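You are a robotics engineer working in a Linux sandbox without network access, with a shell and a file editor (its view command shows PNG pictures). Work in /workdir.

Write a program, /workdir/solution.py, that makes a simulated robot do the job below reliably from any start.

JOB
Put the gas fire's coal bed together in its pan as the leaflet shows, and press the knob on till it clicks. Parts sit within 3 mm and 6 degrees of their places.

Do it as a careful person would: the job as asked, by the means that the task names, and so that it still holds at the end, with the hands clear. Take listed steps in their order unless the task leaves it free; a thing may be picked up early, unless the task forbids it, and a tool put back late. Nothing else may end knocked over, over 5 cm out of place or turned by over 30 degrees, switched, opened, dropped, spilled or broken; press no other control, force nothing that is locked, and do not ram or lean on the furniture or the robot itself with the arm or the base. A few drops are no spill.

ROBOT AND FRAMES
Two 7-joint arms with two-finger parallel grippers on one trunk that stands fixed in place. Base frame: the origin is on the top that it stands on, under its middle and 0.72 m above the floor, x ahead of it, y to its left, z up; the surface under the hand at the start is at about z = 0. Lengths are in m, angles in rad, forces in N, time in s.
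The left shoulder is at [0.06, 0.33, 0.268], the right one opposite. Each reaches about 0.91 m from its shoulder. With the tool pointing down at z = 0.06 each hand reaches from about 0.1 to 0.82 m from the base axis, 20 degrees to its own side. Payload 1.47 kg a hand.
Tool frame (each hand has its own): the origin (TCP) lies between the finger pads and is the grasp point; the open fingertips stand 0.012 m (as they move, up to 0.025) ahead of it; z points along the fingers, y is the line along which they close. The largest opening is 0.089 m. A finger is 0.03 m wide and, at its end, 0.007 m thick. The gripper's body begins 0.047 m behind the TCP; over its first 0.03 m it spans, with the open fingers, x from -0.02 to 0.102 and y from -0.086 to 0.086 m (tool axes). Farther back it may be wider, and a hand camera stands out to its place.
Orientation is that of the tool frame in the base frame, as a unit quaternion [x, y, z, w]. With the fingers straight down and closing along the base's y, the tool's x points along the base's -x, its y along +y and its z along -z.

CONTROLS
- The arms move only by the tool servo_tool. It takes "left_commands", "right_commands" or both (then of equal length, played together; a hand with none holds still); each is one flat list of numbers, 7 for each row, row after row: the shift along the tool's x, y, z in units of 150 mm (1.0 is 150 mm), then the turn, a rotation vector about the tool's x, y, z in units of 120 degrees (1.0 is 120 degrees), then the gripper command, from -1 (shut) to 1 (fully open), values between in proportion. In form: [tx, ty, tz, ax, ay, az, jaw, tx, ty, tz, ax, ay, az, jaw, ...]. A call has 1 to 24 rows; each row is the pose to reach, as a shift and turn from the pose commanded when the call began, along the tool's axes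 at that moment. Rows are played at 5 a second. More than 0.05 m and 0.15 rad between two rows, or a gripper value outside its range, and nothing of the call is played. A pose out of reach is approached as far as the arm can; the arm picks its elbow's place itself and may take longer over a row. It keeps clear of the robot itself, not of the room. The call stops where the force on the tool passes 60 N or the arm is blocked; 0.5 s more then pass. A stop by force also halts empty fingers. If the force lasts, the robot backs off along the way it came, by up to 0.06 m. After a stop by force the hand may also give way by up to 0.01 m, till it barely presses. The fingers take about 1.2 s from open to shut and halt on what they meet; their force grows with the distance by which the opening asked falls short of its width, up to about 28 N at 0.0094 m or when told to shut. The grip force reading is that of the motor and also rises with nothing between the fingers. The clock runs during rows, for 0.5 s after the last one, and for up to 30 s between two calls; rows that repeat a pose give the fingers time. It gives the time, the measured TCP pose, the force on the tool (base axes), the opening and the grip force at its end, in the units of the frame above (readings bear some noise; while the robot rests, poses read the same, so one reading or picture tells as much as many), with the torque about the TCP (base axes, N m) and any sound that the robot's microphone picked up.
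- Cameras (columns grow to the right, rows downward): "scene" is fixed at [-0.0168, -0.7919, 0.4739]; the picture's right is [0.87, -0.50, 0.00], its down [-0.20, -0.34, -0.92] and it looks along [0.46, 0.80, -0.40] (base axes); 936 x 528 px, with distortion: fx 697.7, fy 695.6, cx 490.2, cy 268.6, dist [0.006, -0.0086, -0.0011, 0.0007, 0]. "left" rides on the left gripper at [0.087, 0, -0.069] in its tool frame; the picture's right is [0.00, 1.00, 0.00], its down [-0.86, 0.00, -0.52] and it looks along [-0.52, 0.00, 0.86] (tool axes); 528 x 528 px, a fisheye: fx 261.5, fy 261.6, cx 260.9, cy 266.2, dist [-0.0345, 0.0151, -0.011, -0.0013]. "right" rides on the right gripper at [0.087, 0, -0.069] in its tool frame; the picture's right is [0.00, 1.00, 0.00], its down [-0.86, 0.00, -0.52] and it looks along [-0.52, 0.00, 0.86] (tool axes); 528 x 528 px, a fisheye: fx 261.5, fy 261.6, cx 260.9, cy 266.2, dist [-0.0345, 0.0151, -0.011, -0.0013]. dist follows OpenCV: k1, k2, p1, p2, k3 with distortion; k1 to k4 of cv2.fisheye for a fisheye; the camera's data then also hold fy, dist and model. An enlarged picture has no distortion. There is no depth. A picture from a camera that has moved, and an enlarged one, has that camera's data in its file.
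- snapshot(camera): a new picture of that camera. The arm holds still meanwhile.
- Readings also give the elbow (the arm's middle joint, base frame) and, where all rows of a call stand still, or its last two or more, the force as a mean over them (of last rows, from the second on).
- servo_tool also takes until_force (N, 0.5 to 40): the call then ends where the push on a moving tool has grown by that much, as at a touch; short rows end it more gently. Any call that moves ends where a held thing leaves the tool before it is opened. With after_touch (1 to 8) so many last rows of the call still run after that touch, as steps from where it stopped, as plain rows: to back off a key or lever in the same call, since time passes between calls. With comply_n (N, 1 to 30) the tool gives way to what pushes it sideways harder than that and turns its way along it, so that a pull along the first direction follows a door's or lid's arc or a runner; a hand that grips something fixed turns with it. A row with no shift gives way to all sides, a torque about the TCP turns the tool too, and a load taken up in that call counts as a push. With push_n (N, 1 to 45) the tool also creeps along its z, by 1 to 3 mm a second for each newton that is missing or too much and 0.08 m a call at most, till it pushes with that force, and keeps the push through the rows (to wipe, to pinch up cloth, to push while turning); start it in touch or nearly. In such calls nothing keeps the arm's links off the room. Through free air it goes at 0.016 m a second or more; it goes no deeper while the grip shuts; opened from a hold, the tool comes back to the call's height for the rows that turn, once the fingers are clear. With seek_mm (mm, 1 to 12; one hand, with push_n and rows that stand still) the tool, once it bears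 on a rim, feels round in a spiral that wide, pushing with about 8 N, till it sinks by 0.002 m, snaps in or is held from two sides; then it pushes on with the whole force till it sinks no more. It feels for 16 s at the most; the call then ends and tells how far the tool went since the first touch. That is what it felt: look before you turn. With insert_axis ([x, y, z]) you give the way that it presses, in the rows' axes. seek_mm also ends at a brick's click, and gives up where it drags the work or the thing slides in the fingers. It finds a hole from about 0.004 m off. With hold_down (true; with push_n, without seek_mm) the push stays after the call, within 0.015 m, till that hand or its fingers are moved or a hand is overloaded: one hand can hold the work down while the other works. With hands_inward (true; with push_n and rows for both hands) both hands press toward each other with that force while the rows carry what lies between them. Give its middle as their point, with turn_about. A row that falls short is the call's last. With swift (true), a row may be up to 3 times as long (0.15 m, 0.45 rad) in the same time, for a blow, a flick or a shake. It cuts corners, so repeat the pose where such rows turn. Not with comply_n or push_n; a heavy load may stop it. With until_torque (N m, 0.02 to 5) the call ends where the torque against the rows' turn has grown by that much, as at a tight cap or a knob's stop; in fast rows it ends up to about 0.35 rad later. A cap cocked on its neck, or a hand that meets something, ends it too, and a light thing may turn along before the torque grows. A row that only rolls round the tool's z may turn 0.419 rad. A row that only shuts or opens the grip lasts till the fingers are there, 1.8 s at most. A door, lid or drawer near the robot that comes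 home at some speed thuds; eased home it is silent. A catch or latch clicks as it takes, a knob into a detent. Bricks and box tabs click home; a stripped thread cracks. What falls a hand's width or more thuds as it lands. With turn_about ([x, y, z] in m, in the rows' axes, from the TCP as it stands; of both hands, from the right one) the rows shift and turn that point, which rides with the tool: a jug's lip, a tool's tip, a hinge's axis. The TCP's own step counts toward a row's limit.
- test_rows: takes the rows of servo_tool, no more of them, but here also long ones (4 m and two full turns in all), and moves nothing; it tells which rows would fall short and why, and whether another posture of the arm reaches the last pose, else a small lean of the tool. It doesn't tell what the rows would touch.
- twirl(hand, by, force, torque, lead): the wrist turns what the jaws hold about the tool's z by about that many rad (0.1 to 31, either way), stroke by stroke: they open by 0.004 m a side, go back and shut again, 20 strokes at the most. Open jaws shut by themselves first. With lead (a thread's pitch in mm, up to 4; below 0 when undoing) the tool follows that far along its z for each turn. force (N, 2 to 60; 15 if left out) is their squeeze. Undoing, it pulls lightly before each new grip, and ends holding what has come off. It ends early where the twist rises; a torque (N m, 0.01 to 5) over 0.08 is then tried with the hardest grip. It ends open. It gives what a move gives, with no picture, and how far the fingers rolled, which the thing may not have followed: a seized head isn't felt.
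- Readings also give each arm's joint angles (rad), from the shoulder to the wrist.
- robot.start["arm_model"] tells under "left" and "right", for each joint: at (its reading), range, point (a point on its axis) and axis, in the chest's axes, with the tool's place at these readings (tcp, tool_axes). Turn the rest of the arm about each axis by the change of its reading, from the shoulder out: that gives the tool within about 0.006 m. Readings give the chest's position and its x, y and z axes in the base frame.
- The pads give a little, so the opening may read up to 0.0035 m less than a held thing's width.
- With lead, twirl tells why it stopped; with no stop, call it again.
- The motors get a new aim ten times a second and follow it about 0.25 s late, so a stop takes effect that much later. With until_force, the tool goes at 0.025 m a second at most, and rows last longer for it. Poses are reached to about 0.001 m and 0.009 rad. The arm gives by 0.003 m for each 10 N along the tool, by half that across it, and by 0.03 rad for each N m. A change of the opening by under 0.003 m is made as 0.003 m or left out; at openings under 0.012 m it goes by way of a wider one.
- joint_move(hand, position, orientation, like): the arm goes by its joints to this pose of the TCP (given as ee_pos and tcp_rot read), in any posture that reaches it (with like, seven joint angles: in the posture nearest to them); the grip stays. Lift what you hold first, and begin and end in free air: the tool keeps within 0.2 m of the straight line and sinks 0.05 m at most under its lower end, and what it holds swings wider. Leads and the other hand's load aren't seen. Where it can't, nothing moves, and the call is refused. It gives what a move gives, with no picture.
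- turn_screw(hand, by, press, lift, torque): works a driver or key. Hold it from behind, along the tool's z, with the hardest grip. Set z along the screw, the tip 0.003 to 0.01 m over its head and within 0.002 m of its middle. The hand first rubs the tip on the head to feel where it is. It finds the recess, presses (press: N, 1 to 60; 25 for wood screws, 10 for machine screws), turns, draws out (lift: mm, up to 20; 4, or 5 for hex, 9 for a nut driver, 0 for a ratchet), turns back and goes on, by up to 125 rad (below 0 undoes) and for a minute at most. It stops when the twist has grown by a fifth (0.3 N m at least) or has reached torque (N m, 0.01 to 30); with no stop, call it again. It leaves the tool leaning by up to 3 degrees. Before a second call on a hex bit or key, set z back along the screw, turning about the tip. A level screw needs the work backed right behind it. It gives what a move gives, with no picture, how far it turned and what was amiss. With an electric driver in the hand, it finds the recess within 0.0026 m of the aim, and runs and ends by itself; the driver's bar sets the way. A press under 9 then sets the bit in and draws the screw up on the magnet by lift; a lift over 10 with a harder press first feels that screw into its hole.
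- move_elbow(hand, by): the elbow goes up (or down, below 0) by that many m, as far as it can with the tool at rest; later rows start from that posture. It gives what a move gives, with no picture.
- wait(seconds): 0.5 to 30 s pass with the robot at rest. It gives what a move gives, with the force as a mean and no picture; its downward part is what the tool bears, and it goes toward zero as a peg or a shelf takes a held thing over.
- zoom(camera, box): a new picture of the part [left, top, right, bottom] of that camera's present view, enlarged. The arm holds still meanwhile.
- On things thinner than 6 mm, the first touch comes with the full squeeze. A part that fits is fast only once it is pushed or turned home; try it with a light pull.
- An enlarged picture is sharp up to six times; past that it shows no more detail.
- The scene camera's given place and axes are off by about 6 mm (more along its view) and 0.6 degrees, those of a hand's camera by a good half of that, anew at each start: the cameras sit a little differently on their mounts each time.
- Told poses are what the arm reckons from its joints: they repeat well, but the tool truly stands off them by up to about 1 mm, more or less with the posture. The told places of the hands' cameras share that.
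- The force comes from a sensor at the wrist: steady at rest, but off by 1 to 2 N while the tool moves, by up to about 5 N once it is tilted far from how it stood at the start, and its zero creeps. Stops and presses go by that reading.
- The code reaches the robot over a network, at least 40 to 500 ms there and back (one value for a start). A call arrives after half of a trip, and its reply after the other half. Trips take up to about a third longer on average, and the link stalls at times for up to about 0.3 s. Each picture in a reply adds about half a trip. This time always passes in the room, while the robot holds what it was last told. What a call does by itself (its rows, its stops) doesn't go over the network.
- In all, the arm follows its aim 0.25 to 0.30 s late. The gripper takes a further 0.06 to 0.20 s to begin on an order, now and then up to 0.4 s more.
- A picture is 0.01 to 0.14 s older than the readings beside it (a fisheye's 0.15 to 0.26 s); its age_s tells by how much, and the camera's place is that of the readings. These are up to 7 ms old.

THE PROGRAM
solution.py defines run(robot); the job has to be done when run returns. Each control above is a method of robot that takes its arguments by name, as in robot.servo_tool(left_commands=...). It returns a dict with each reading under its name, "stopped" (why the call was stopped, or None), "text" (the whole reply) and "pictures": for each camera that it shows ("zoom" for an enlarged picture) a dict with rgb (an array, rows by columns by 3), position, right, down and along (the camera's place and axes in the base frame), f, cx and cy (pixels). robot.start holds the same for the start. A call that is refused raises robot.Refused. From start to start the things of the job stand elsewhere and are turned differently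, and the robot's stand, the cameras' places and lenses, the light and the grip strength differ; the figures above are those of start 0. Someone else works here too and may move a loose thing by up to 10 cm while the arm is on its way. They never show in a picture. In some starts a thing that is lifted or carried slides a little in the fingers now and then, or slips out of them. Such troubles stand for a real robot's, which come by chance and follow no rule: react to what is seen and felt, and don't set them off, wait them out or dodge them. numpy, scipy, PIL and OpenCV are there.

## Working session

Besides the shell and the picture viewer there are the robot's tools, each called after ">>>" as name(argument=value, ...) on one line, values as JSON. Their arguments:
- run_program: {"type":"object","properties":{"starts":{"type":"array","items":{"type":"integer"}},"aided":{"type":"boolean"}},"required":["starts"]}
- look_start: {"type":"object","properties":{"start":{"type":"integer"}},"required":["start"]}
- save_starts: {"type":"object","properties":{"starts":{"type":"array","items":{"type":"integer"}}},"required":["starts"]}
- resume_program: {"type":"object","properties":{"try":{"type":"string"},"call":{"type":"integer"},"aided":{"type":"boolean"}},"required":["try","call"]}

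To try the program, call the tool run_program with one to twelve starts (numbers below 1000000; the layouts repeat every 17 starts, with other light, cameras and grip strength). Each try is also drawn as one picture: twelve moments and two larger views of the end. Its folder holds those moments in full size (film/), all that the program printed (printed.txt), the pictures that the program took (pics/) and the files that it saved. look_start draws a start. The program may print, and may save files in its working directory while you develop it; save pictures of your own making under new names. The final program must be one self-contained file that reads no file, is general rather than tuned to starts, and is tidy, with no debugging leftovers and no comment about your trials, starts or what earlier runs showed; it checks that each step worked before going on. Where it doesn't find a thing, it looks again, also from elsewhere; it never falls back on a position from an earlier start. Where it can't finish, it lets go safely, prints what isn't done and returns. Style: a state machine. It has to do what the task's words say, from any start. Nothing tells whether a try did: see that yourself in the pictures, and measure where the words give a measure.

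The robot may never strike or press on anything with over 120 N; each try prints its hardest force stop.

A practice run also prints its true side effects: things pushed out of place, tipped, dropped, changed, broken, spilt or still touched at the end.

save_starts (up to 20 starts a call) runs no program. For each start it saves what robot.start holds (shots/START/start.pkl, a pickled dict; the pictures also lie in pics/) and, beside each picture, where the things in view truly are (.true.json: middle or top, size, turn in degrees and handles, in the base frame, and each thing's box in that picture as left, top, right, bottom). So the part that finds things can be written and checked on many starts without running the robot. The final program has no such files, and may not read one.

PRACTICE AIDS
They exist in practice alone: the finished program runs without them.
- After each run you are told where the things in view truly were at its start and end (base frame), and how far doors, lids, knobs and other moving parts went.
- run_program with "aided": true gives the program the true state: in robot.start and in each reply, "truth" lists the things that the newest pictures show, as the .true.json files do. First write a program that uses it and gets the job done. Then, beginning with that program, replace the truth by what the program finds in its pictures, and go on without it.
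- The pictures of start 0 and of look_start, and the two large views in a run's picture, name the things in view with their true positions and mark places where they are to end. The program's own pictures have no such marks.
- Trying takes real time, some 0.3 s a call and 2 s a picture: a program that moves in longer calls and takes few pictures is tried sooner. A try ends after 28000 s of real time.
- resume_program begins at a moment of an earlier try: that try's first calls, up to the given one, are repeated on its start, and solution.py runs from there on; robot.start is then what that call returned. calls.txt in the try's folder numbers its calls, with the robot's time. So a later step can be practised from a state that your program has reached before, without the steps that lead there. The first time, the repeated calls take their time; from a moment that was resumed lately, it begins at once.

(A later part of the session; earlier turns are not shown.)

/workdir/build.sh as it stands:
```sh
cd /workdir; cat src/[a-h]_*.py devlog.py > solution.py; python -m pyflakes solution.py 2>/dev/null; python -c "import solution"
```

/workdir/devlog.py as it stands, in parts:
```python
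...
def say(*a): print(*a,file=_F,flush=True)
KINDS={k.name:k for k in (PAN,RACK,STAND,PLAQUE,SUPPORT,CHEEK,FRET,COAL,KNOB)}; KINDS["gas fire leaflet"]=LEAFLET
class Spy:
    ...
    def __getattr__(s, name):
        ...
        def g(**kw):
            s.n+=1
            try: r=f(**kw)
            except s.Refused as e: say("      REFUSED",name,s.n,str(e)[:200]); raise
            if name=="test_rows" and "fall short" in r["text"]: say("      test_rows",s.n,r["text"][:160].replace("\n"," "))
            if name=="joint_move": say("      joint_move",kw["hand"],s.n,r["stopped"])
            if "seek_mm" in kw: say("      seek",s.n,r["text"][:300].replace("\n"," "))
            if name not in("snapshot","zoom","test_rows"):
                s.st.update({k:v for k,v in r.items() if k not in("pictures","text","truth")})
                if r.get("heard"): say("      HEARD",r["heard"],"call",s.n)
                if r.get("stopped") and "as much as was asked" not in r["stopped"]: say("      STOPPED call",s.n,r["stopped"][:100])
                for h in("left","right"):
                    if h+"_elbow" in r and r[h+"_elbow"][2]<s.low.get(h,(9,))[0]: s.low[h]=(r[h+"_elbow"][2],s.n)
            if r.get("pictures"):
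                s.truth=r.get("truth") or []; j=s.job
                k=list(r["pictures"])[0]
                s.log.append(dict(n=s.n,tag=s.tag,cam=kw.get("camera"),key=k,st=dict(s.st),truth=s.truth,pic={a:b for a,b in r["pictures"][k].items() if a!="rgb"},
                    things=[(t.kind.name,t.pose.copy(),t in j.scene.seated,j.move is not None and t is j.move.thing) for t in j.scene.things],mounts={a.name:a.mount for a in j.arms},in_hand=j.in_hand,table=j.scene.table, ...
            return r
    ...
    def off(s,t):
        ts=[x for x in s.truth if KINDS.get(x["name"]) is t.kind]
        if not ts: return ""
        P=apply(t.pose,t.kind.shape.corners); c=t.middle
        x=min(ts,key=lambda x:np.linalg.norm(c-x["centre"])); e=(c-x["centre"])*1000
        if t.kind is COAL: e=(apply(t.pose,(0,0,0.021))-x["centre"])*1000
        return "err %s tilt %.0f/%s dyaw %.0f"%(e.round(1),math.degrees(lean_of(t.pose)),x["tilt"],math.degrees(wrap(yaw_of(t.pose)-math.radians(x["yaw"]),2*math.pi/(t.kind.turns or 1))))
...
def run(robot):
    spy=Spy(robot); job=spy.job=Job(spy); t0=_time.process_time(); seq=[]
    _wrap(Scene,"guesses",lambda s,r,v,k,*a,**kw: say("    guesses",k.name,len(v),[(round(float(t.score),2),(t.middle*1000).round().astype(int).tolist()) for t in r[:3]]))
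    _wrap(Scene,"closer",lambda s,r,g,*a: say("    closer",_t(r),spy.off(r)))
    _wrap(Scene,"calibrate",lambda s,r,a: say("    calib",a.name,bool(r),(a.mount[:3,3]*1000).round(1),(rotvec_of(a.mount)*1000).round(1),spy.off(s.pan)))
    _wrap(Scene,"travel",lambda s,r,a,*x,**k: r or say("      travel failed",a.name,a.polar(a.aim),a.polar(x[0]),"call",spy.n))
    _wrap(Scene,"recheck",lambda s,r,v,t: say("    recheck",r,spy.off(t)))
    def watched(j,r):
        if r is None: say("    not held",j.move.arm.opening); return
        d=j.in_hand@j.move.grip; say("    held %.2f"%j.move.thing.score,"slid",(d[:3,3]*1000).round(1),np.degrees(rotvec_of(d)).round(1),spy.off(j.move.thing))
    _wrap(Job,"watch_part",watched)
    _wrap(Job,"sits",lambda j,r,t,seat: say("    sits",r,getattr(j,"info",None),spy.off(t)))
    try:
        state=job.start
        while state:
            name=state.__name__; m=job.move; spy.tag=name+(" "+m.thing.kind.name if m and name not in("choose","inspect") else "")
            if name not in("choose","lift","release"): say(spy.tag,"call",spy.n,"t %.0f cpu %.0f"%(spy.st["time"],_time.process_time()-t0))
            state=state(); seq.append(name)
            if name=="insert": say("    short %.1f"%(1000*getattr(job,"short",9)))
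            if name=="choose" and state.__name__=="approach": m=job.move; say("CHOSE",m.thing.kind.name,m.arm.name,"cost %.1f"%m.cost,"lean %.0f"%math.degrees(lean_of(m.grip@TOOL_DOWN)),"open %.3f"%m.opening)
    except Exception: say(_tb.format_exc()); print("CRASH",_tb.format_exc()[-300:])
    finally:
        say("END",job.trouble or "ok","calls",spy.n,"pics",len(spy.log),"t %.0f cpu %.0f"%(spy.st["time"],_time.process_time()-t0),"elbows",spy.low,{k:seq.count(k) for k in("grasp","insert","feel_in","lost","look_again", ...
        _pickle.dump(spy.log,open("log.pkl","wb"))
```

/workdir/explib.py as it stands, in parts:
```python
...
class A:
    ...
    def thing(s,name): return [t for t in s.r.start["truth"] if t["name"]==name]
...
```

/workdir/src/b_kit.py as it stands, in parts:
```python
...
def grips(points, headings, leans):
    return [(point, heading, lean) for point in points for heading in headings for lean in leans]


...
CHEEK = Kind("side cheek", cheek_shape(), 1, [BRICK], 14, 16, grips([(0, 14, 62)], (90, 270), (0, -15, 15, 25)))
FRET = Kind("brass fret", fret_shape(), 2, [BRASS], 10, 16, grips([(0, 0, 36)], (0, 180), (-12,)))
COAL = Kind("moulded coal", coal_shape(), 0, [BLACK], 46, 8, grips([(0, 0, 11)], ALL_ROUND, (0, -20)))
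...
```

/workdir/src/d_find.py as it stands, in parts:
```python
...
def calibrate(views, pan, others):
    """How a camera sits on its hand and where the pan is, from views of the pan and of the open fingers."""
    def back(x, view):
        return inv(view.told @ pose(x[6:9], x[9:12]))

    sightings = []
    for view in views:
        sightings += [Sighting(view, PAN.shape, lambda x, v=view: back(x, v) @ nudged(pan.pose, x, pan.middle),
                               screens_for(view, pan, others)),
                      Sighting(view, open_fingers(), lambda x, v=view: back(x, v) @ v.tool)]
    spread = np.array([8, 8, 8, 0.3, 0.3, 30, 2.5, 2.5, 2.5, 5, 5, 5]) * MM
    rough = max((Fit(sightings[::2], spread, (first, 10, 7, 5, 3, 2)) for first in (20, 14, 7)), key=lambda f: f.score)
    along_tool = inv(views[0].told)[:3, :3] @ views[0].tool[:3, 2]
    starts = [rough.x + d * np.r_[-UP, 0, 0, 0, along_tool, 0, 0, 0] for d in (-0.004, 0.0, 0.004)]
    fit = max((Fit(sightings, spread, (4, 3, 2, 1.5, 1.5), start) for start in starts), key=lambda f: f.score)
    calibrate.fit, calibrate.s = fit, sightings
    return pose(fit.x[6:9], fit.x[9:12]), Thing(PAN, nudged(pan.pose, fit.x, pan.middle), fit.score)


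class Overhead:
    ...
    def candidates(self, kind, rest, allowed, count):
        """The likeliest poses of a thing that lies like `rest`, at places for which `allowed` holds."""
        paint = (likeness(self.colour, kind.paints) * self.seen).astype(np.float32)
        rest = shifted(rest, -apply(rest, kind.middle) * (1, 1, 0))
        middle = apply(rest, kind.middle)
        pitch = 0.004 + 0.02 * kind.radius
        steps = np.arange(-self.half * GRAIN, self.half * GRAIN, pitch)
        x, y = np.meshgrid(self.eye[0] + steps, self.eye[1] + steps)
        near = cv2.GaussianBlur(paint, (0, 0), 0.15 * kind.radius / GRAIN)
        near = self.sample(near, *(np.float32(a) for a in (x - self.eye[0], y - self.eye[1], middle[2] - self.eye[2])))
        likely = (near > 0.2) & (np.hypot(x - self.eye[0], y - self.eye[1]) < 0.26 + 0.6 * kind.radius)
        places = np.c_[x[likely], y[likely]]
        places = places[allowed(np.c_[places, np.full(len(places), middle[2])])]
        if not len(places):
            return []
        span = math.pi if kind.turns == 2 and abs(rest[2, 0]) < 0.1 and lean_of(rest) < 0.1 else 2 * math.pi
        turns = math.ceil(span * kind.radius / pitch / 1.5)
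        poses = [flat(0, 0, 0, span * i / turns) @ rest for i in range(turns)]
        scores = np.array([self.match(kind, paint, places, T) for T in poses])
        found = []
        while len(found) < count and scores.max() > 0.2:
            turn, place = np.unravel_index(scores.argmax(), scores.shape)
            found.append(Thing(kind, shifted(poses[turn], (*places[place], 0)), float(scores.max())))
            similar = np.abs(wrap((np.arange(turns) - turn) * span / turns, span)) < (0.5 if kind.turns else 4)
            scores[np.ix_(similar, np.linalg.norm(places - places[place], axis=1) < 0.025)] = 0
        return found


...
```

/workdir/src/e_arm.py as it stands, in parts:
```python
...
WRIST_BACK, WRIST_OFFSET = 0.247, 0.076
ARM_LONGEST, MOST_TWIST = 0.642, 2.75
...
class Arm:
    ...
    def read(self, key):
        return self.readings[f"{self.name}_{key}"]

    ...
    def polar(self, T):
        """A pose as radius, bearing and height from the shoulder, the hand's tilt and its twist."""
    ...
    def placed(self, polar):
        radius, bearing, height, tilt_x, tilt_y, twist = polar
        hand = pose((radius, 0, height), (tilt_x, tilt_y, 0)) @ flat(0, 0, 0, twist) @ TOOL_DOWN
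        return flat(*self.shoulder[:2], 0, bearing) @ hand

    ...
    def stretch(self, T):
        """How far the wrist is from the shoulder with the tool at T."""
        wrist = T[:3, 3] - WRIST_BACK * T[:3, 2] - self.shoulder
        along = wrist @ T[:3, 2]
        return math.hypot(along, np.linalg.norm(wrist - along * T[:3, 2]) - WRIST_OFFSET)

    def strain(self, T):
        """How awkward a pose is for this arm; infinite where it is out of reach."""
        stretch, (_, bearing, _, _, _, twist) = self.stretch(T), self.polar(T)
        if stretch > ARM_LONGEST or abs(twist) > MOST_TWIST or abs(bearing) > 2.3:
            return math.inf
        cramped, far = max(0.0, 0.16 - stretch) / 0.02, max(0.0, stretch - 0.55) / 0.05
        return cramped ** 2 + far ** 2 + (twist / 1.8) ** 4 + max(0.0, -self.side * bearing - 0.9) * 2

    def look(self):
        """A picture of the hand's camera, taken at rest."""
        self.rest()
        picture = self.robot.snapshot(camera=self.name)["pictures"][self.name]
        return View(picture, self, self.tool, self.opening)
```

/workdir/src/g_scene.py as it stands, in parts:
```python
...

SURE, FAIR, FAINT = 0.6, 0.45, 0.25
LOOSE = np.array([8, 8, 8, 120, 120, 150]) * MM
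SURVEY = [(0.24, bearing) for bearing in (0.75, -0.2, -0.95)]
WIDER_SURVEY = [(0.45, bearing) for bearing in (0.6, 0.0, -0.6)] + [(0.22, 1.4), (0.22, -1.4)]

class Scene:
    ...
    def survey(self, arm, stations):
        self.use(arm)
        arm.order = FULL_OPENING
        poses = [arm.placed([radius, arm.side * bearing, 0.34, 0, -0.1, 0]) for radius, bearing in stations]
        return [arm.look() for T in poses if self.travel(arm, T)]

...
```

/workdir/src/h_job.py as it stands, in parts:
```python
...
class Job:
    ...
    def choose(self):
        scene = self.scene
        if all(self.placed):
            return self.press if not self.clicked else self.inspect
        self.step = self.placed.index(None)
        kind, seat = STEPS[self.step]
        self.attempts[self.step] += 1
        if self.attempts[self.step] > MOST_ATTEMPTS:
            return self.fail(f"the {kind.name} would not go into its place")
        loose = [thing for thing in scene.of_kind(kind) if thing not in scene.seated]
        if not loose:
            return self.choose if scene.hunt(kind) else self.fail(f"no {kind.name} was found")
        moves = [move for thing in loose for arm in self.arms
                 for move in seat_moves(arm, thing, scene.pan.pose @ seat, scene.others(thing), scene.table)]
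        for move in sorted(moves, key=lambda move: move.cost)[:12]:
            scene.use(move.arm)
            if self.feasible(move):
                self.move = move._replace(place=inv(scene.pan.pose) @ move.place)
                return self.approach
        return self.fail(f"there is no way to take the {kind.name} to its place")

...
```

```bash
cd /workdir && python - <<'E'
s=open('src/d_find.py').read()
s=s.replace("    calibrate.fit, calibrate.s = fit, sightings\n","").replace("< 0.26 + 0.6 * kind.radius","< 0.3 + 0.5 * kind.radius")
open('src/d_find.py','w').write(s)
s=open('src/b_kit.py').read()
s=s.replace("grips([(0, 0, 36)], (0, 180), (-12,)))","[((18, 0, 41), 0, 10), ((-18, 0, 41), 180, 10)])")
open('src/b_kit.py','w').write(s)
s=open('src/e_arm.py').read()
a=s.index("        stretch, (_, bearing"); b=s.index("    def look(")
s=s[:a]+'''        stretch, (_, bearing, _, _, _, twist) = self.stretch(T), self.polar(T)
        from_column = np.linalg.norm((T[:3, 3] - WRIST_BACK * T[:3, 2] - self.shoulder)[:2])
        if stretch > ARM_LONGEST or from_column < 0.175 or abs(twist) > MOST_TWIST or abs(bearing) > 2.3:
            return math.inf
        cramped, far = max(0.0, 0.22 - from_column) / 0.012, max(0.0, stretch - 0.55) / 0.05
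        return cramped ** 2 + far ** 2 + (twist / 1.8) ** 4 + max(0.0, -self.side * bearing - 0.9) * 2

'''+s[b:]
open('src/e_arm.py','w').write(s)
s=open('src/g_scene.py').read()
s=s.replace("SURE, FAIR, FAINT = 0.6, 0.45, 0.25","SURE, FAIR, FAINT = 0.55, 0.42, 0.25")
s=s.replace("SURVEY = [(0.24, bearing) for bearing in (0.75, -0.2, -0.95)]","SURVEY = [(0.36, bearing, -1.3) for bearing in (0.75, 0.0, -0.75)]")
s=s.replace("WIDER_SURVEY = [(0.45, bearing) for bearing in (0.6, 0.0, -0.6)] + [(0.22, 1.4), (0.22, -1.4)]","WIDER_SURVEY = [(0.25, bearing, 0.0) for bearing in (-1.1, 0.0, 1.1)] + [(0.46, bearing, 0.0) for bearing in (0.5, -0.4)]")
s=s.replace("poses = [arm.placed([radius, arm.side * bearing, 0.34, 0, -0.1, 0]) for radius, bearing in stations]","poses = [arm.placed([radius, arm.side * bearing, 0.34, 0, 0, arm.side * twist])\n                 for radius, bearing, twist in stations]")
open('src/g_scene.py','w').write(s)
s=open('src/h_job.py').read()
s=s.replace("[:12]:\n            scene.use","[:24]:\n            scene.use")
open('src/h_job.py','w').write(s)
s=open('devlog.py').read()
s=s.replace('''            if name=="insert": say("    short %.1f"%(1000*getattr(job,"short",9)))''','''            if name=="insert": say("    short %.1f"%(1000*getattr(job,"short",9)),"pan",spy.off(job.scene.pan))
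            if name=="look_again": say("    TRUTH",[(x["centre"],x["size"],x["yaw"],x["tilt"]) for x in spy.truth if KINDS.get(x["name"]) is m.thing.kind])''')
s=s.replace('''if "seek_mm" in kw: say("      seek",s.n,r["text"][:300].replace("\\n"," "))''','pass')
open('devlog.py','w').write(s)
E
sh build.sh
cat > rep.py <<'E'
import sys,glob,re
for d in sorted(glob.glob('runs/'+sys.argv[1]+'*')):
    L=open(d+'/dev.txt').read().split('\n'); print('==',d[5:],re.sub(r"elbows.*?\}","",L[-2])[:170]); state=''
    for l in L[:-2]:
        if l and not l.startswith(' '): state=l
        show=any(k in l for k in('TRUTH','not held','travel failed','REFUSED','sits False','recheck False','Traceback','Error','thud','calib left False','calib right False')) or ('STOPPED' in l) or (l.startswith('    short') and float(l.split()[1])>4)
        m=re.search(r'held (\S+) slid \[(.*?)\] \[(.*?)\] err \[(.*?)\] tilt (\d+)/(\d+)',l)
        if m:
            sl=[float(x) for x in m[2].split()]; er=[float(x) for x in m[4].split()]
            if max(map(abs,er))>3.5 or abs(int(m[5])-int(m[6]))>2 or float(m[1])<0.5 or (len(sys.argv)>2 and max(map(abs,sl))>3): show=True
        if show: print('  ',' '.join(state.split()[:3])[:22],'|',re.sub(r'np.float64|array|  +',' ',l.strip())[:170])
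E
```

```text
(no output)
```

>>> run_program(starts=[115,117,118,119,120,121,122,123,124,125,126,127], aided=true)

```text
start 115: the program ran to its end; ended at 665 s after 356 calls; force stops 0; side effects: none; picture: runs/014_start115/film.png
truly, at the start (base frame, m): burner pan middle [0.347, 0.287, 0.019], turned -85.0 degrees; burner plaque middle [0.258, 0.529, 0.003], turned 3.0 degrees; coal support middle [0.358, 0.668, 0.015], turned 5.0 degrees; moulded coal middle [0.545, 0.064, 0.011], turned -105.0 degrees; moulded coal middle [0.564, -0.014, 0.011], turned -30.0 degrees; moulded coal middle [0.537, -0.112, 0.011], turned 91.0 degrees; side cheek middle [0.15, -0.052, 0.048], turned -55.0 degrees; side cheek middle [0.184, -0.101, 0.048], turned -55.0 degrees; brass fret middle [0.412, -0.059, 0.035], turned -86.0 degrees; valve knob middle [0.155, 0.34, 0.001], turned -180.0 degrees; fret stand middle [0.412, -0.059, 0.001], turned -86.0 degrees; verandah post middle [0.368, 0.888, 0.069], turned -88.0 degrees; short pine tree middle [0.444, 0.877, 0.066], turned -88.0 degrees; verandah post middle [0.365, 0.958, 0.069], turned -88.0 degrees; gas fire leaflet middle [0.576, 0.358, 0.123], turned -89.0 degrees; cheek rack middle [0.167, -0.077, 0.001], turned -55.0 degrees
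truly, at the end (base frame, m): burner pan middle [0.347, 0.287, 0.019], turned -85.0 degrees; burner plaque middle [0.332, 0.255, 0.027], turned -85.0 degrees; coal support middle [0.392, 0.261, 0.039], turned -85.0 degrees; moulded coal middle [0.397, 0.198, 0.077], turned -86.0 degrees; moulded coal middle [0.391, 0.261, 0.077], turned -86.0 degrees; moulded coal middle [0.386, 0.324, 0.077], turned -84.0 degrees; side cheek middle [0.354, 0.38, 0.058], turned -85.0 degrees; side cheek middle [0.377, 0.137, 0.058], turned -85.0 degrees; brass fret middle [0.284, 0.251, 0.045], turned -85.0 degrees; valve knob middle [0.155, 0.34, 0.001], turned -180.0 degrees; cedar slat middle [0.356, -0.583, 0.067], turned -88.0 degrees; cedar slat middle [0.401, -0.581, 0.067], turned -88.0 degrees; cedar slat middle [0.446, -0.58, 0.067], turned -88.0 degrees; cedar slat middle [0.491, -0.578, 0.067], turned -88.0 degrees; slat rack middle [0.446, -0.58, 0.004], turned -88.0 degrees; cedar slat middle [0.536, -0.576, 0.067], turned -88.0 degrees
Not finished: there is no way to take the valve knob to its place. Not in place: valve knob.

start 117: the program ran to its end; ended at 945 s after 530 calls; force stops 0; side effects: none; picture: runs/014_start117/film.png
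truly, at the start (base frame, m): burner pan middle [0.347, 0.107, 0.025], turned -91.0 degrees; burner plaque middle [0.283, 0.363, 0.009], turned 2.0 degrees; coal support middle [0.356, 0.472, 0.021], turned 3.0 degrees; moulded coal middle [0.478, -0.108, 0.017], turned -103.0 degrees; moulded coal middle [0.575, -0.159, 0.017], turned -49.0 degrees; moulded coal middle [0.473, -0.312, 0.017], turned 83.0 degrees; side cheek middle [0.313, -0.384, 0.054], turned -87.0 degrees; side cheek middle [0.316, -0.444, 0.054], turned -87.0 degrees; brass fret middle [0.359, -0.214, 0.041], turned -94.0 degrees; valve knob middle [0.212, 0.231, 0.007], turned -177.0 degrees; fret stand middle [0.359, -0.214, 0.007], turned -94.0 degrees; gas fire leaflet middle [0.608, 0.158, 0.129], turned -94.0 degrees; cheek rack middle [0.315, -0.414, 0.007], turned -87.0 degrees
truly, at the end (base frame, m): burner pan middle [0.336, 0.109, 0.025], turned -87.0 degrees; burner plaque middle [0.32, 0.078, 0.033], turned -87.0 degrees; coal support middle [0.38, 0.081, 0.045], turned -88.0 degrees; moulded coal middle [0.478, -0.108, 0.017], turned -103.0 degrees; moulded coal middle [0.575, -0.159, 0.017], turned -49.0 degrees; moulded coal middle [0.473, -0.312, 0.017], turned 83.0 degrees; side cheek middle [0.313, -0.384, 0.054], turned -87.0 degrees; side cheek middle [0.316, -0.444, 0.054], turned -87.0 degrees; brass fret middle [0.359, -0.214, 0.041], turned -94.0 degrees; valve knob middle [0.212, 0.231, 0.007], turned -177.0 degrees; cedar slat middle [0.256, -0.775, 0.073], turned -93.0 degrees; cedar slat middle [0.301, -0.777, 0.073], turned -93.0 degrees; verandah post middle [0.41, 0.689, 0.075], turned -93.0 degrees; cedar slat middle [0.346, -0.78, 0.073], turned -93.0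 degrees; verandah post middle [0.414, 0.759, 0.075], turned -93.0 degrees; cedar slat middle [0.391, -0.782, 0.073], turned -93.0 degrees
Not finished: no side cheek was found. Not in place: side cheek, side cheek, brass fret, moulded coal, moulded coal, moulded coal, valve knob.

start 118: the program ran to its end; ended at 531 s after 330 calls; force stops 0; side effects: none; picture: runs/014_start118/film.png
truly, at the start (base frame, m): burner pan middle [0.38, 0.289, 0.02], turned -97.0 degrees; burner plaque middle [0.28, 0.535, 0.004], turned -4.0 degrees; coal support middle [0.304, 0.664, 0.016], turned 35.0 degrees; moulded coal middle [0.497, 0.058, 0.013], turned -83.0 degrees; moulded coal middle [0.501, -0.008, 0.013], turned 2.0 degrees; moulded coal middle [0.506, -0.098, 0.013], turned 81.0 degrees; side cheek middle [0.209, -0.028, 0.049], turned -120.0 degrees; side cheek middle [0.179, -0.08, 0.049], turned -120.0 degrees; brass fret middle [0.379, -0.07, 0.036], turned -90.0 degrees; valve knob middle [0.217, 0.306, 0.002], turned -140.0 degrees; fret stand middle [0.379, -0.07, 0.002], turned -90.0 degrees; gas fire leaflet middle [0.624, 0.332, 0.124], turned -90.0 degrees; cheek rack middle [0.194, -0.054, 0.002], turned -120.0 degrees; short pine tree middle [0.472, 0.871, 0.067], turned -90.0 degrees
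truly, at the end (base frame, m): burner pan middle [0.38, 0.289, 0.02], turned -97.0 degrees; burner plaque middle [0.359, 0.261, 0.028], turned -97.0 degrees; coal support middle [0.418, 0.254, 0.04], turned -97.0 degrees; moulded coal middle [0.497, 0.058, 0.013], turned -83.0 degrees; moulded coal middle [0.501, -0.008, 0.013], turned 2.0 degrees; moulded coal middle [0.506, -0.098, 0.013], turned 81.0 degrees; side cheek middle [0.407, 0.378, 0.059], turned -97.0 degrees; side cheek middle [0.303, -0.146, -0.002], turned -67.0 degrees; brass fret middle [0.38, -0.07, 0.036], turned -90.0 degrees; valve knob middle [0.217, 0.306, 0.002], turned -140.0 degrees; cedar slat middle [0.323, -0.584, 0.068], turned -90.0 degrees; cedar slat middle [0.368, -0.584, 0.068], turned -90.0 degrees; cedar slat middle [0.413, -0.584, 0.068], turned -90.0 degrees; cedar slat middle [0.458, -0.584, 0.068], turned -90.0 degrees; slat rack middle [0.413, -0.584, 0.005], turned -90.0 degrees; cedar slat middle [0.503, -0.584, 0.068], turned -90.0 degrees
Not finished: the side cheek was not found again. Not in place: side cheek, brass fret, moulded coal, moulded coal, moulded coal, valve knob.

start 119: the program ran to its end; ended at 123 s after 67 calls; force stops 0; side effects: none; picture: runs/014_start119/film.png
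truly, at the start (base frame, m): burner pan middle [0.352, 0.175, 0.029], turned -90.0 degrees; burner plaque middle [0.28, 0.391, 0.013], turned 5.0 degrees; coal support middle [0.326, 0.517, 0.025], turned 1.0 degrees; moulded coal middle [0.554, 0.003, 0.021], turned -82.0 degrees; moulded coal middle [0.515, -0.075, 0.021], turned 14.0 degrees; moulded coal middle [0.612, -0.206, 0.021], turned 86.0 degrees; side cheek middle [0.28, -0.318, 0.058], turned -66.0 degrees; side cheek middle [0.304, -0.373, 0.058], turned -66.0 degrees; brass fret middle [0.405, -0.153, 0.044], turned -83.0 degrees; valve knob middle [0.161, 0.267, 0.011], turned -156.0 degrees; fret stand middle [0.405, -0.153, 0.011], turned -83.0 degrees; gas fire leaflet middle [0.576, 0.269, 0.132], turned -81.0 degrees; cheek rack middle [0.292, -0.346, 0.011], turned -66.0 degrees
truly, at the end (base frame, m): burner pan middle [0.352, 0.175, 0.029], turned -90.0 degrees; burner plaque middle [0.28, 0.391, 0.013], turned 5.0 degrees; coal support middle [0.326, 0.517, 0.025], turned 1.0 degrees; moulded coal middle [0.554, 0.003, 0.021], turned -82.0 degrees; moulded coal middle [0.515, -0.075, 0.021], turned 14.0 degrees; moulded coal middle [0.612, -0.206, 0.021], turned 86.0 degrees; side cheek middle [0.28, -0.318, 0.058], turned -66.0 degrees; side cheek middle [0.304, -0.373, 0.058], turned -66.0 degrees; brass fret middle [0.405, -0.153, 0.044], turned -83.0 degrees; valve knob middle [0.161, 0.267, 0.011], turned -156.0 degrees; verandah post middle [0.282, 0.758, 0.079], turned -82.0 degrees; short pine tree middle [0.358, 0.753, 0.075], turned -82.0 degrees; cedar slat middle [0.4, -0.709, 0.076], turned -82.0 degrees; cedar slat middle [0.445, -0.703, 0.076], turned -82.0 degrees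; cedar slat middle [0.489, -0.698, 0.076], turned -82.0 degrees; sale sign middle [0.347, 0.837, 0.045], turned -82.0 degrees
Not finished: the right camera got no good view of the pan. Not in place: burner plaque, coal support, side cheek, side cheek, brass fret, moulded coal, moulded coal, moulded coal, valve knob.

start 120: the program ran to its end; ended at 897 s after 532 calls; force stops 0; side effects: none; picture: runs/014_start120/film.png
truly, at the start (base frame, m): burner pan middle [0.394, 0.24, 0.021], turned -96.0 degrees; burner plaque middle [0.462, 0.488, 0.005], turned -4.0 degrees; coal support middle [0.416, 0.583, 0.017], turned -17.0 degrees; moulded coal middle [0.486, -0.014, 0.013], turned -101.0 degrees; moulded coal middle [0.464, -0.09, 0.013], turned -9.0 degrees; moulded coal middle [0.474, -0.184, 0.013], turned 65.0 degrees; side cheek middle [0.161, -0.084, 0.05], turned -122.0 degrees; side cheek middle [0.129, -0.135, 0.05], turned -122.0 degrees; brass fret middle [0.387, -0.089, 0.036], turned -100.0 degrees; valve knob middle [0.197, 0.348, 0.003], turned 150.0 degrees; fret stand middle [0.387, -0.089, 0.003], turned -100.0 degrees; gas fire leaflet middle [0.66, 0.131, 0.124], turned -100.0 degrees; cheek rack middle [0.145, -0.11, 0.003], turned -122.0 degrees
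truly, at the end (base frame, m): burner pan middle [0.394, 0.24, 0.021], turned -96.0 degrees; burner plaque middle [0.374, 0.213, 0.029], turned -96.0 degrees; coal support middle [0.433, 0.206, 0.041], turned -96.0 degrees; moulded coal middle [0.433, 0.207, 0.079], turned -96.0 degrees; moulded coal middle [0.428, 0.142, 0.079], turned -97.0 degrees; moulded coal middle [0.439, 0.269, 0.079], turned -95.0 degrees; side cheek middle [0.42, 0.33, 0.06], turned -96.0 degrees; side cheek middle [0.395, 0.087, 0.06], turned -96.0 degrees; brass fret middle [0.325, 0.217, 0.046], turned -96.0 degrees; valve knob middle [0.197, 0.348, 0.003], turned 150.0 degrees; cedar slat middle [0.237, -0.618, 0.069], turned -99.0 degrees; cedar slat middle [0.281, -0.625, 0.069], turned -99.0 degrees; cedar slat middle [0.326, -0.632, 0.069], turned -99.0 degrees; cedar slat middle [0.37, -0.639, 0.069], turned -99.0 degrees; cedar slat middle [0.415, -0.646, 0.069], turned -99.0 degrees; slat rack middle [0.326, -0.632, 0.006], turned -99.0 degrees
Not finished: the valve knob would not go into its place. Not in place: valve knob.

start 121: the program ran to its end; ended at 592 s after 428 calls; force stops 0; side effects: none; picture: runs/014_start121/film.png
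truly, at the start (base frame, m): burner pan middle [0.371, 0.121, 0.021], turned -81.0 degrees; burner plaque middle [0.297, 0.357, 0.005], turned 21.0 degrees; coal support middle [0.243, 0.451, 0.017], turned 13.0 degrees; moulded coal middle [0.552, -0.107, 0.013], turned -82.0 degrees; moulded coal middle [0.513, -0.193, 0.013], turned -4.0 degrees; moulded coal middle [0.57, -0.259, 0.013], turned 26.0 degrees; side cheek middle [0.251, -0.376, 0.05], turned -62.0 degrees; side cheek middle [0.279, -0.429, 0.05], turned -62.0 degrees; brass fret middle [0.43, -0.232, 0.036], turned -79.0 degrees; valve knob middle [0.198, 0.258, 0.003], turned -148.0 degrees; fret stand middle [0.43, -0.232, 0.003], turned -79.0 degrees; gas fire leaflet middle [0.591, 0.162, 0.124], turned -89.0 degrees; cheek rack middle [0.265, -0.403, 0.003], turned -62.0 degrees
truly, at the end (base frame, m): burner pan middle [0.371, 0.121, 0.021], turned -81.0 degrees; burner plaque middle [0.358, 0.088, 0.029], turned -81.0 degrees; coal support middle [0.418, 0.097, 0.041], turned -81.0 degrees; moulded coal middle [0.427, 0.035, 0.079], turned -79.0 degrees; moulded coal middle [0.417, 0.098, 0.079], turned -81.0 degrees; moulded coal middle [0.408, 0.16, 0.079], turned -80.0 degrees; side cheek middle [0.409, -0.027, 0.06], turned -81.0 degrees; side cheek middle [0.373, 0.214, 0.06], turned -81.0 degrees; brass fret middle [0.311, 0.082, 0.046], turned -81.0 degrees; valve knob middle [0.304, 0.261, 0.047], turned -72.0 degrees; verandah post middle [0.32, 0.712, 0.071], turned -83.0 degrees; short pine tree middle [0.397, 0.706, 0.067], turned -83.0 degrees; verandah post middle [0.311, 0.781, 0.071], turned -83.0 degrees; fretwork beam middle [0.247, 0.773, 0.022], turned -83.0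 degrees; cheek rack middle [0.265, -0.403, 0.003], turned -62.0 degrees; cedar slat middle [0.433, -0.756, 0.069], turned -83.0 degrees
The coal bed is laid and the knob has clicked on.

start 122: the program ran to its end; ended at 698 s after 412 calls; force stops 0; side effects: none; picture: runs/014_start122/film.png
truly, at the start (base frame, m): burner pan middle [0.336, 0.118, 0.024], turned -97.0 degrees; burner plaque middle [0.326, 0.341, 0.008], turned -7.0 degrees; coal support middle [0.216, 0.455, 0.02], turned 6.0 degrees; moulded coal middle [0.481, -0.138, 0.016], turned -84.0 degrees; moulded coal middle [0.501, -0.218, 0.016], turned -1.0 degrees; moulded coal middle [0.517, -0.32, 0.016], turned 34.0 degrees; side cheek middle [0.204, -0.36, 0.053], turned -113.0 degrees; side cheek middle [0.18, -0.415, 0.053], turned -113.0 degrees; brass fret middle [0.343, -0.238, 0.04], turned -100.0 degrees; valve knob middle [0.214, 0.267, 0.006], turned -169.0 degrees; gas fire leaflet middle [0.598, 0.126, 0.128], turned -89.0 degrees; fret stand middle [0.343, -0.238, 0.006], turned -100.0 degrees; cheek rack middle [0.192, -0.388, 0.006], turned -113.0 degrees
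truly, at the end (base frame, m): burner pan middle [0.331, 0.118, 0.024], turned -98.0 degrees; burner plaque middle [0.309, 0.092, 0.032], turned -98.0 degrees; coal support middle [0.369, 0.082, 0.044], turned -98.0 degrees; moulded coal middle [0.369, 0.082, 0.082], turned -99.0 degrees; moulded coal middle [0.378, 0.145, 0.082], turned -97.0 degrees; moulded coal middle [0.361, 0.018, 0.082], turned -98.0 degrees; side cheek middle [0.327, -0.034, 0.063], turned -98.0 degrees; side cheek middle [0.359, 0.207, 0.063], turned -98.0 degrees; brass fret middle [0.262, 0.098, 0.05], turned -98.0 degrees; valve knob middle [0.307, 0.271, 0.05], turned 164.0 degrees; cedar slat middle [0.217, -0.756, 0.072], turned -96.0 degrees; cedar slat middle [0.262, -0.76, 0.072], turned -96.0 degrees; cedar slat middle [0.306, -0.765, 0.072], turned -96.0 degrees; cedar slat middle [0.351, -0.769, 0.072], turned -96.0 degrees; verandah post middle [0.439, 0.699, 0.074], turned -96.0 degrees; cedar slat middle [0.396, -0.774, 0.072], turned -96.0 degrees
The coal bed is laid and the knob has clicked on.

start 123: the program ran to its end; ended at 826 s after 452 calls; force stops 0; side effects: fb coal2 is still touched; picture: runs/014_start123/film.png
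truly, at the start (base frame, m): burner pan middle [0.441, 0.219, 0.025], turned -98.0 degrees; burner plaque middle [0.335, 0.487, 0.009], turned -11.0 degrees; coal support middle [0.449, 0.573, 0.021], turned -23.0 degrees; moulded coal middle [0.46, -0.018, 0.017], turned -100.0 degrees; moulded coal middle [0.455, -0.082, 0.017], turned -8.0 degrees; moulded coal middle [0.596, -0.106, 0.017], turned 44.0 degrees; side cheek middle [0.172, -0.07, 0.054], turned -84.0 degrees; side cheek middle [0.178, -0.13, 0.054], turned -84.0 degrees; brass fret middle [0.371, -0.113, 0.041], turned -98.0 degrees; valve knob middle [0.264, 0.323, 0.007], turned 137.0 degrees; gas fire leaflet middle [0.661, 0.227, 0.129], turned -97.0 degrees; fret stand middle [0.371, -0.113, 0.007], turned -98.0 degrees; cheek rack middle [0.175, -0.1, 0.007], turned -84.0 degrees
truly, at the end (base frame, m): burner pan middle [0.441, 0.219, 0.025], turned -98.0 degrees; burner plaque middle [0.419, 0.192, 0.033], turned -98.0 degrees; coal support middle [0.478, 0.183, 0.045], turned -98.0 degrees; moulded coal middle [0.488, 0.246, 0.083], turned -95.0 degrees; moulded coal middle [0.477, 0.183, 0.083], turned -97.0 degrees; moulded coal middle [0.595, -0.104, 0.225], turned 44.0 degrees; side cheek middle [0.47, 0.307, 0.064], turned -98.0 degrees; side cheek middle [0.434, 0.066, 0.064], turned -99.0 degrees; brass fret middle [0.371, 0.199, 0.051], turned -98.0 degrees; valve knob middle [0.264, 0.323, 0.007], turned 137.0 degrees; cedar slat middle [0.225, -0.643, 0.073], turned -99.0 degrees; cedar slat middle [0.269, -0.65, 0.073], turned -99.0 degrees; cedar slat middle [0.313, -0.657, 0.073], turned -99.0 degrees; cedar slat middle [0.358, -0.663, 0.073], turned -99.0 degrees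; fret stand middle [0.37, -0.112, 0.007], turned -98.0 degrees; cedar slat middle [0.402, -0.67, 0.073], turned -99.0 degrees
Not finished: the moulded coal could not be carried to its place. Not in place: moulded coal, moulded coal, valve knob.

start 124: the program ran to its end; ended at 737 s after 439 calls; force stops 0; side effects: none; picture: runs/014_start124/film.png
truly, at the start (base frame, m): burner pan middle [0.426, -0.137, 0.02], turned -89.0 degrees; burner plaque middle [0.312, 0.112, 0.004], turned -9.0 degrees; coal support middle [0.253, 0.221, 0.016], turned -22.0 degrees; moulded coal middle [0.536, -0.374, 0.012], turned -83.0 degrees; moulded coal middle [0.465, -0.432, 0.012], turned -6.0 degrees; moulded coal middle [0.484, -0.534, 0.012], turned 27.0 degrees; side cheek middle [0.226, -0.52, 0.049], turned -86.0 degrees; side cheek middle [0.231, -0.58, 0.049], turned -86.0 degrees; brass fret middle [0.366, -0.482, 0.035], turned -96.0 degrees; valve knob middle [0.219, 0.0, 0.002], turned -167.0 degrees; cheek rack middle [0.228, -0.55, 0.002], turned -86.0 degrees; gas fire leaflet middle [0.647, -0.104, 0.123], turned -94.0 degrees; cedar slat middle [0.27, -0.994, 0.067], turned -94.0 degrees; cedar slat middle [0.315, -0.997, 0.067], turned -94.0 degrees; fret stand middle [0.366, -0.482, 0.002], turned -96.0 degrees; cedar slat middle [0.36, -1.0, 0.067], turned -94.0 degrees
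truly, at the end (base frame, m): burner pan middle [0.427, -0.138, 0.02], turned -89.0 degrees; burner plaque middle [0.41, -0.168, 0.028], turned -89.0 degrees; coal support middle [0.47, -0.167, 0.04], turned -89.0 degrees; moulded coal middle [0.469, -0.168, 0.078], turned -89.0 degrees; moulded coal middle [0.469, -0.104, 0.078], turned -89.0 degrees; moulded coal middle [0.532, -0.134, 0.012], turned 23.0 degrees; side cheek middle [0.442, -0.046, 0.059], turned -89.0 degrees; side cheek middle [0.446, -0.29, 0.059], turned -89.0 degrees; brass fret middle [0.361, -0.169, 0.045], turned 91.0 degrees; valve knob middle [0.219, 0.0, 0.002], turned -167.0 degrees; cheek rack middle [0.228, -0.55, 0.002], turned -86.0 degrees; fretwork beam middle [0.382, 0.542, 0.021], turned -94.0 degrees; verandah post middle [0.447, 0.538, 0.07], turned -94.0 degrees; verandah post middle [0.443, 0.468, 0.07], turned -94.0 degrees; fret stand middle [0.365, -0.482, 0.002], turned -96.0 degrees; post rack middle [0.457, 0.537, 0.004], turned -94.0 degrees
Not finished: there is no way to take the moulded coal to its place. Not in place: moulded coal, valve knob.

start 125: the program ran to its end; ended at 639 s after 376 calls; force stops 0; side effects: none; picture: runs/014_start125/film.png
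truly, at the start (base frame, m): burner pan middle [0.37, 0.088, 0.022], turned -96.0 degrees; burner plaque middle [0.344, 0.307, 0.006], turned -3.0 degrees; coal support middle [0.242, 0.411, 0.018], turned 18.0 degrees; moulded coal middle [0.535, -0.18, 0.015], turned -111.0 degrees; moulded coal middle [0.455, -0.177, 0.015], turned -13.0 degrees; moulded coal middle [0.462, -0.274, 0.015], turned 23.0 degrees; side cheek middle [0.235, -0.418, 0.051], turned -118.0 degrees; side cheek middle [0.206, -0.471, 0.051], turned -118.0 degrees; brass fret middle [0.373, -0.275, 0.038], turned -90.0 degrees; valve knob middle [0.134, 0.161, 0.004], turned 169.0 degrees; gas fire leaflet middle [0.64, 0.08, 0.126], turned -92.0 degrees; fret stand middle [0.373, -0.275, 0.004], turned -90.0 degrees; cheek rack middle [0.22, -0.444, 0.004], turned -118.0 degrees
truly, at the end (base frame, m): burner pan middle [0.369, 0.09, 0.022], turned -97.0 degrees; burner plaque middle [0.348, 0.063, 0.03], turned -97.0 degrees; coal support middle [0.407, 0.056, 0.042], turned -97.0 degrees; moulded coal middle [0.398, -0.008, 0.081], turned -98.0 degrees; moulded coal middle [0.407, 0.055, 0.081], turned -97.0 degrees; moulded coal middle [0.416, 0.119, 0.081], turned -99.0 degrees; side cheek middle [0.366, -0.062, 0.061], turned -98.0 degrees; side cheek middle [0.397, 0.179, 0.061], turned -97.0 degrees; brass fret middle [0.3, 0.069, 0.048], turned -98.0 degrees; valve knob middle [0.344, 0.243, 0.048], turned 171.0 degrees; verandah post middle [0.419, 0.66, 0.072], turned -92.0 degrees; cedar slat middle [0.294, -0.807, 0.07], turned -92.0 degrees; cheek rack middle [0.22, -0.444, 0.004], turned -118.0 degrees; verandah post middle [0.421, 0.73, 0.072], turned -92.0 degrees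; fretwork beam middle [0.356, 0.732, 0.023], turned -92.0 degrees; cedar slat middle [0.339, -0.808, 0.07], turned -92.0 degrees
The coal bed is laid and the knob has clicked on.

start 126: the program ran to its end; ended at 663 s after 444 calls; force stops 0; side effects: none; picture: runs/014_start126/film.png
truly, at the start (base frame, m): burner pan middle [0.355, 0.042, 0.029], turned -96.0 degrees; burner plaque middle [0.344, 0.278, 0.013], turned -6.0 degrees; coal support middle [0.371, 0.398, 0.025], turned -4.0 degrees; moulded coal middle [0.459, -0.227, 0.021], turned -98.0 degrees; moulded coal middle [0.543, -0.255, 0.021], turned -61.0 degrees; moulded coal middle [0.47, -0.412, 0.021], turned 70.0 degrees; side cheek middle [0.188, -0.396, 0.058], turned -101.0 degrees; side cheek middle [0.176, -0.455, 0.058], turned -101.0 degrees; brass fret middle [0.357, -0.278, 0.044], turned -96.0 degrees; valve knob middle [0.169, 0.119, 0.011], turned 143.0 degrees; gas fire leaflet middle [0.605, 0.027, 0.132], turned -89.0 degrees; fret stand middle [0.357, -0.278, 0.011], turned -96.0 degrees; cheek rack middle [0.182, -0.426, 0.011], turned -101.0 degrees
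truly, at the end (base frame, m): burner pan middle [0.355, 0.042, 0.029], turned -96.0 degrees; burner plaque middle [0.334, 0.013, 0.037], turned -96.0 degrees; coal support middle [0.394, 0.008, 0.049], turned -96.0 degrees; moulded coal middle [0.4, 0.071, 0.087], turned -96.0 degrees; moulded coal middle [0.387, -0.056, 0.087], turned -95.0 degrees; moulded coal middle [0.394, 0.008, 0.087], turned -95.0 degrees; side cheek middle [0.381, 0.131, 0.068], turned -96.0 degrees; side cheek middle [0.355, -0.111, 0.068], turned -96.0 degrees; brass fret middle [0.286, 0.019, 0.054], turned -96.0 degrees; valve knob middle [0.326, 0.194, 0.055], turned -158.0 degrees; cedar slat middle [0.217, -0.824, 0.076], turned -97.0 degrees; cedar slat middle [0.262, -0.829, 0.076], turned -97.0 degrees; cheek rack middle [0.182, -0.426, 0.011], turned -101.0 degrees; verandah post middle [0.475, 0.625, 0.079], turned -97.0 degrees; cedar slat middle [0.306, -0.835, 0.076], turned -97.0 degrees; fretwork beam middle [0.42, 0.703, 0.03], turned -97.0 degrees
The coal bed is laid and the knob has clicked on.

start 127: the program ran to its end; ended at 798 s after 585 calls; force stops 0; side effects: none; picture: runs/014_start127/film.png
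truly, at the start (base frame, m): burner pan middle [0.367, 0.107, 0.025], turned -79.0 degrees; burner plaque middle [0.328, 0.331, 0.009], turned 5.0 degrees; coal support middle [0.278, 0.42, 0.021], turned 23.0 degrees; moulded coal middle [0.472, -0.107, 0.017], turned -79.0 degrees; moulded coal middle [0.471, -0.18, 0.017], turned -14.0 degrees; moulded coal middle [0.554, -0.308, 0.017], turned 84.0 degrees; side cheek middle [0.237, -0.281, 0.054], turned -102.0 degrees; side cheek middle [0.225, -0.339, 0.054], turned -102.0 degrees; brass fret middle [0.393, -0.221, 0.04], turned -88.0 degrees; valve knob middle [0.096, 0.172, 0.007], turned 161.0 degrees; gas fire leaflet middle [0.595, 0.045, 0.128], turned -82.0 degrees; fret stand middle [0.393, -0.221, 0.007], turned -88.0 degrees; cheek rack middle [0.231, -0.31, 0.007], turned -102.0 degrees
truly, at the end (base frame, m): burner pan middle [0.367, 0.107, 0.025], turned -79.0 degrees; burner plaque middle [0.355, 0.074, 0.033], turned -79.0 degrees; coal support middle [0.414, 0.086, 0.045], turned -79.0 degrees; moulded coal middle [0.427, 0.022, 0.083], turned -78.0 degrees; moulded coal middle [0.414, 0.086, 0.083], turned -79.0 degrees; moulded coal middle [0.403, 0.148, 0.083], turned -76.0 degrees; side cheek middle [0.365, 0.2, 0.064], turned -79.0 degrees; side cheek middle [0.413, -0.039, 0.064], turned -79.0 degrees; brass fret middle [0.308, 0.064, 0.05], turned -79.0 degrees; valve knob middle [0.294, 0.243, 0.051], turned -137.0 degrees; fretwork beam middle [0.207, 0.745, 0.026], turned -83.0 degrees; cedar slat middle [0.397, -0.783, 0.072], turned -83.0 degrees; post rack middle [0.281, 0.755, 0.009], turned -83.0 degrees; cedar slat middle [0.442, -0.777, 0.072], turned -83.0 degrees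; cedar slat middle [0.487, -0.771, 0.072], turned -83.0 degrees; cheek rack middle [0.231, -0.31, 0.007], turned -102.0 degrees
The coal bed is laid and the knob has clicked on.
```

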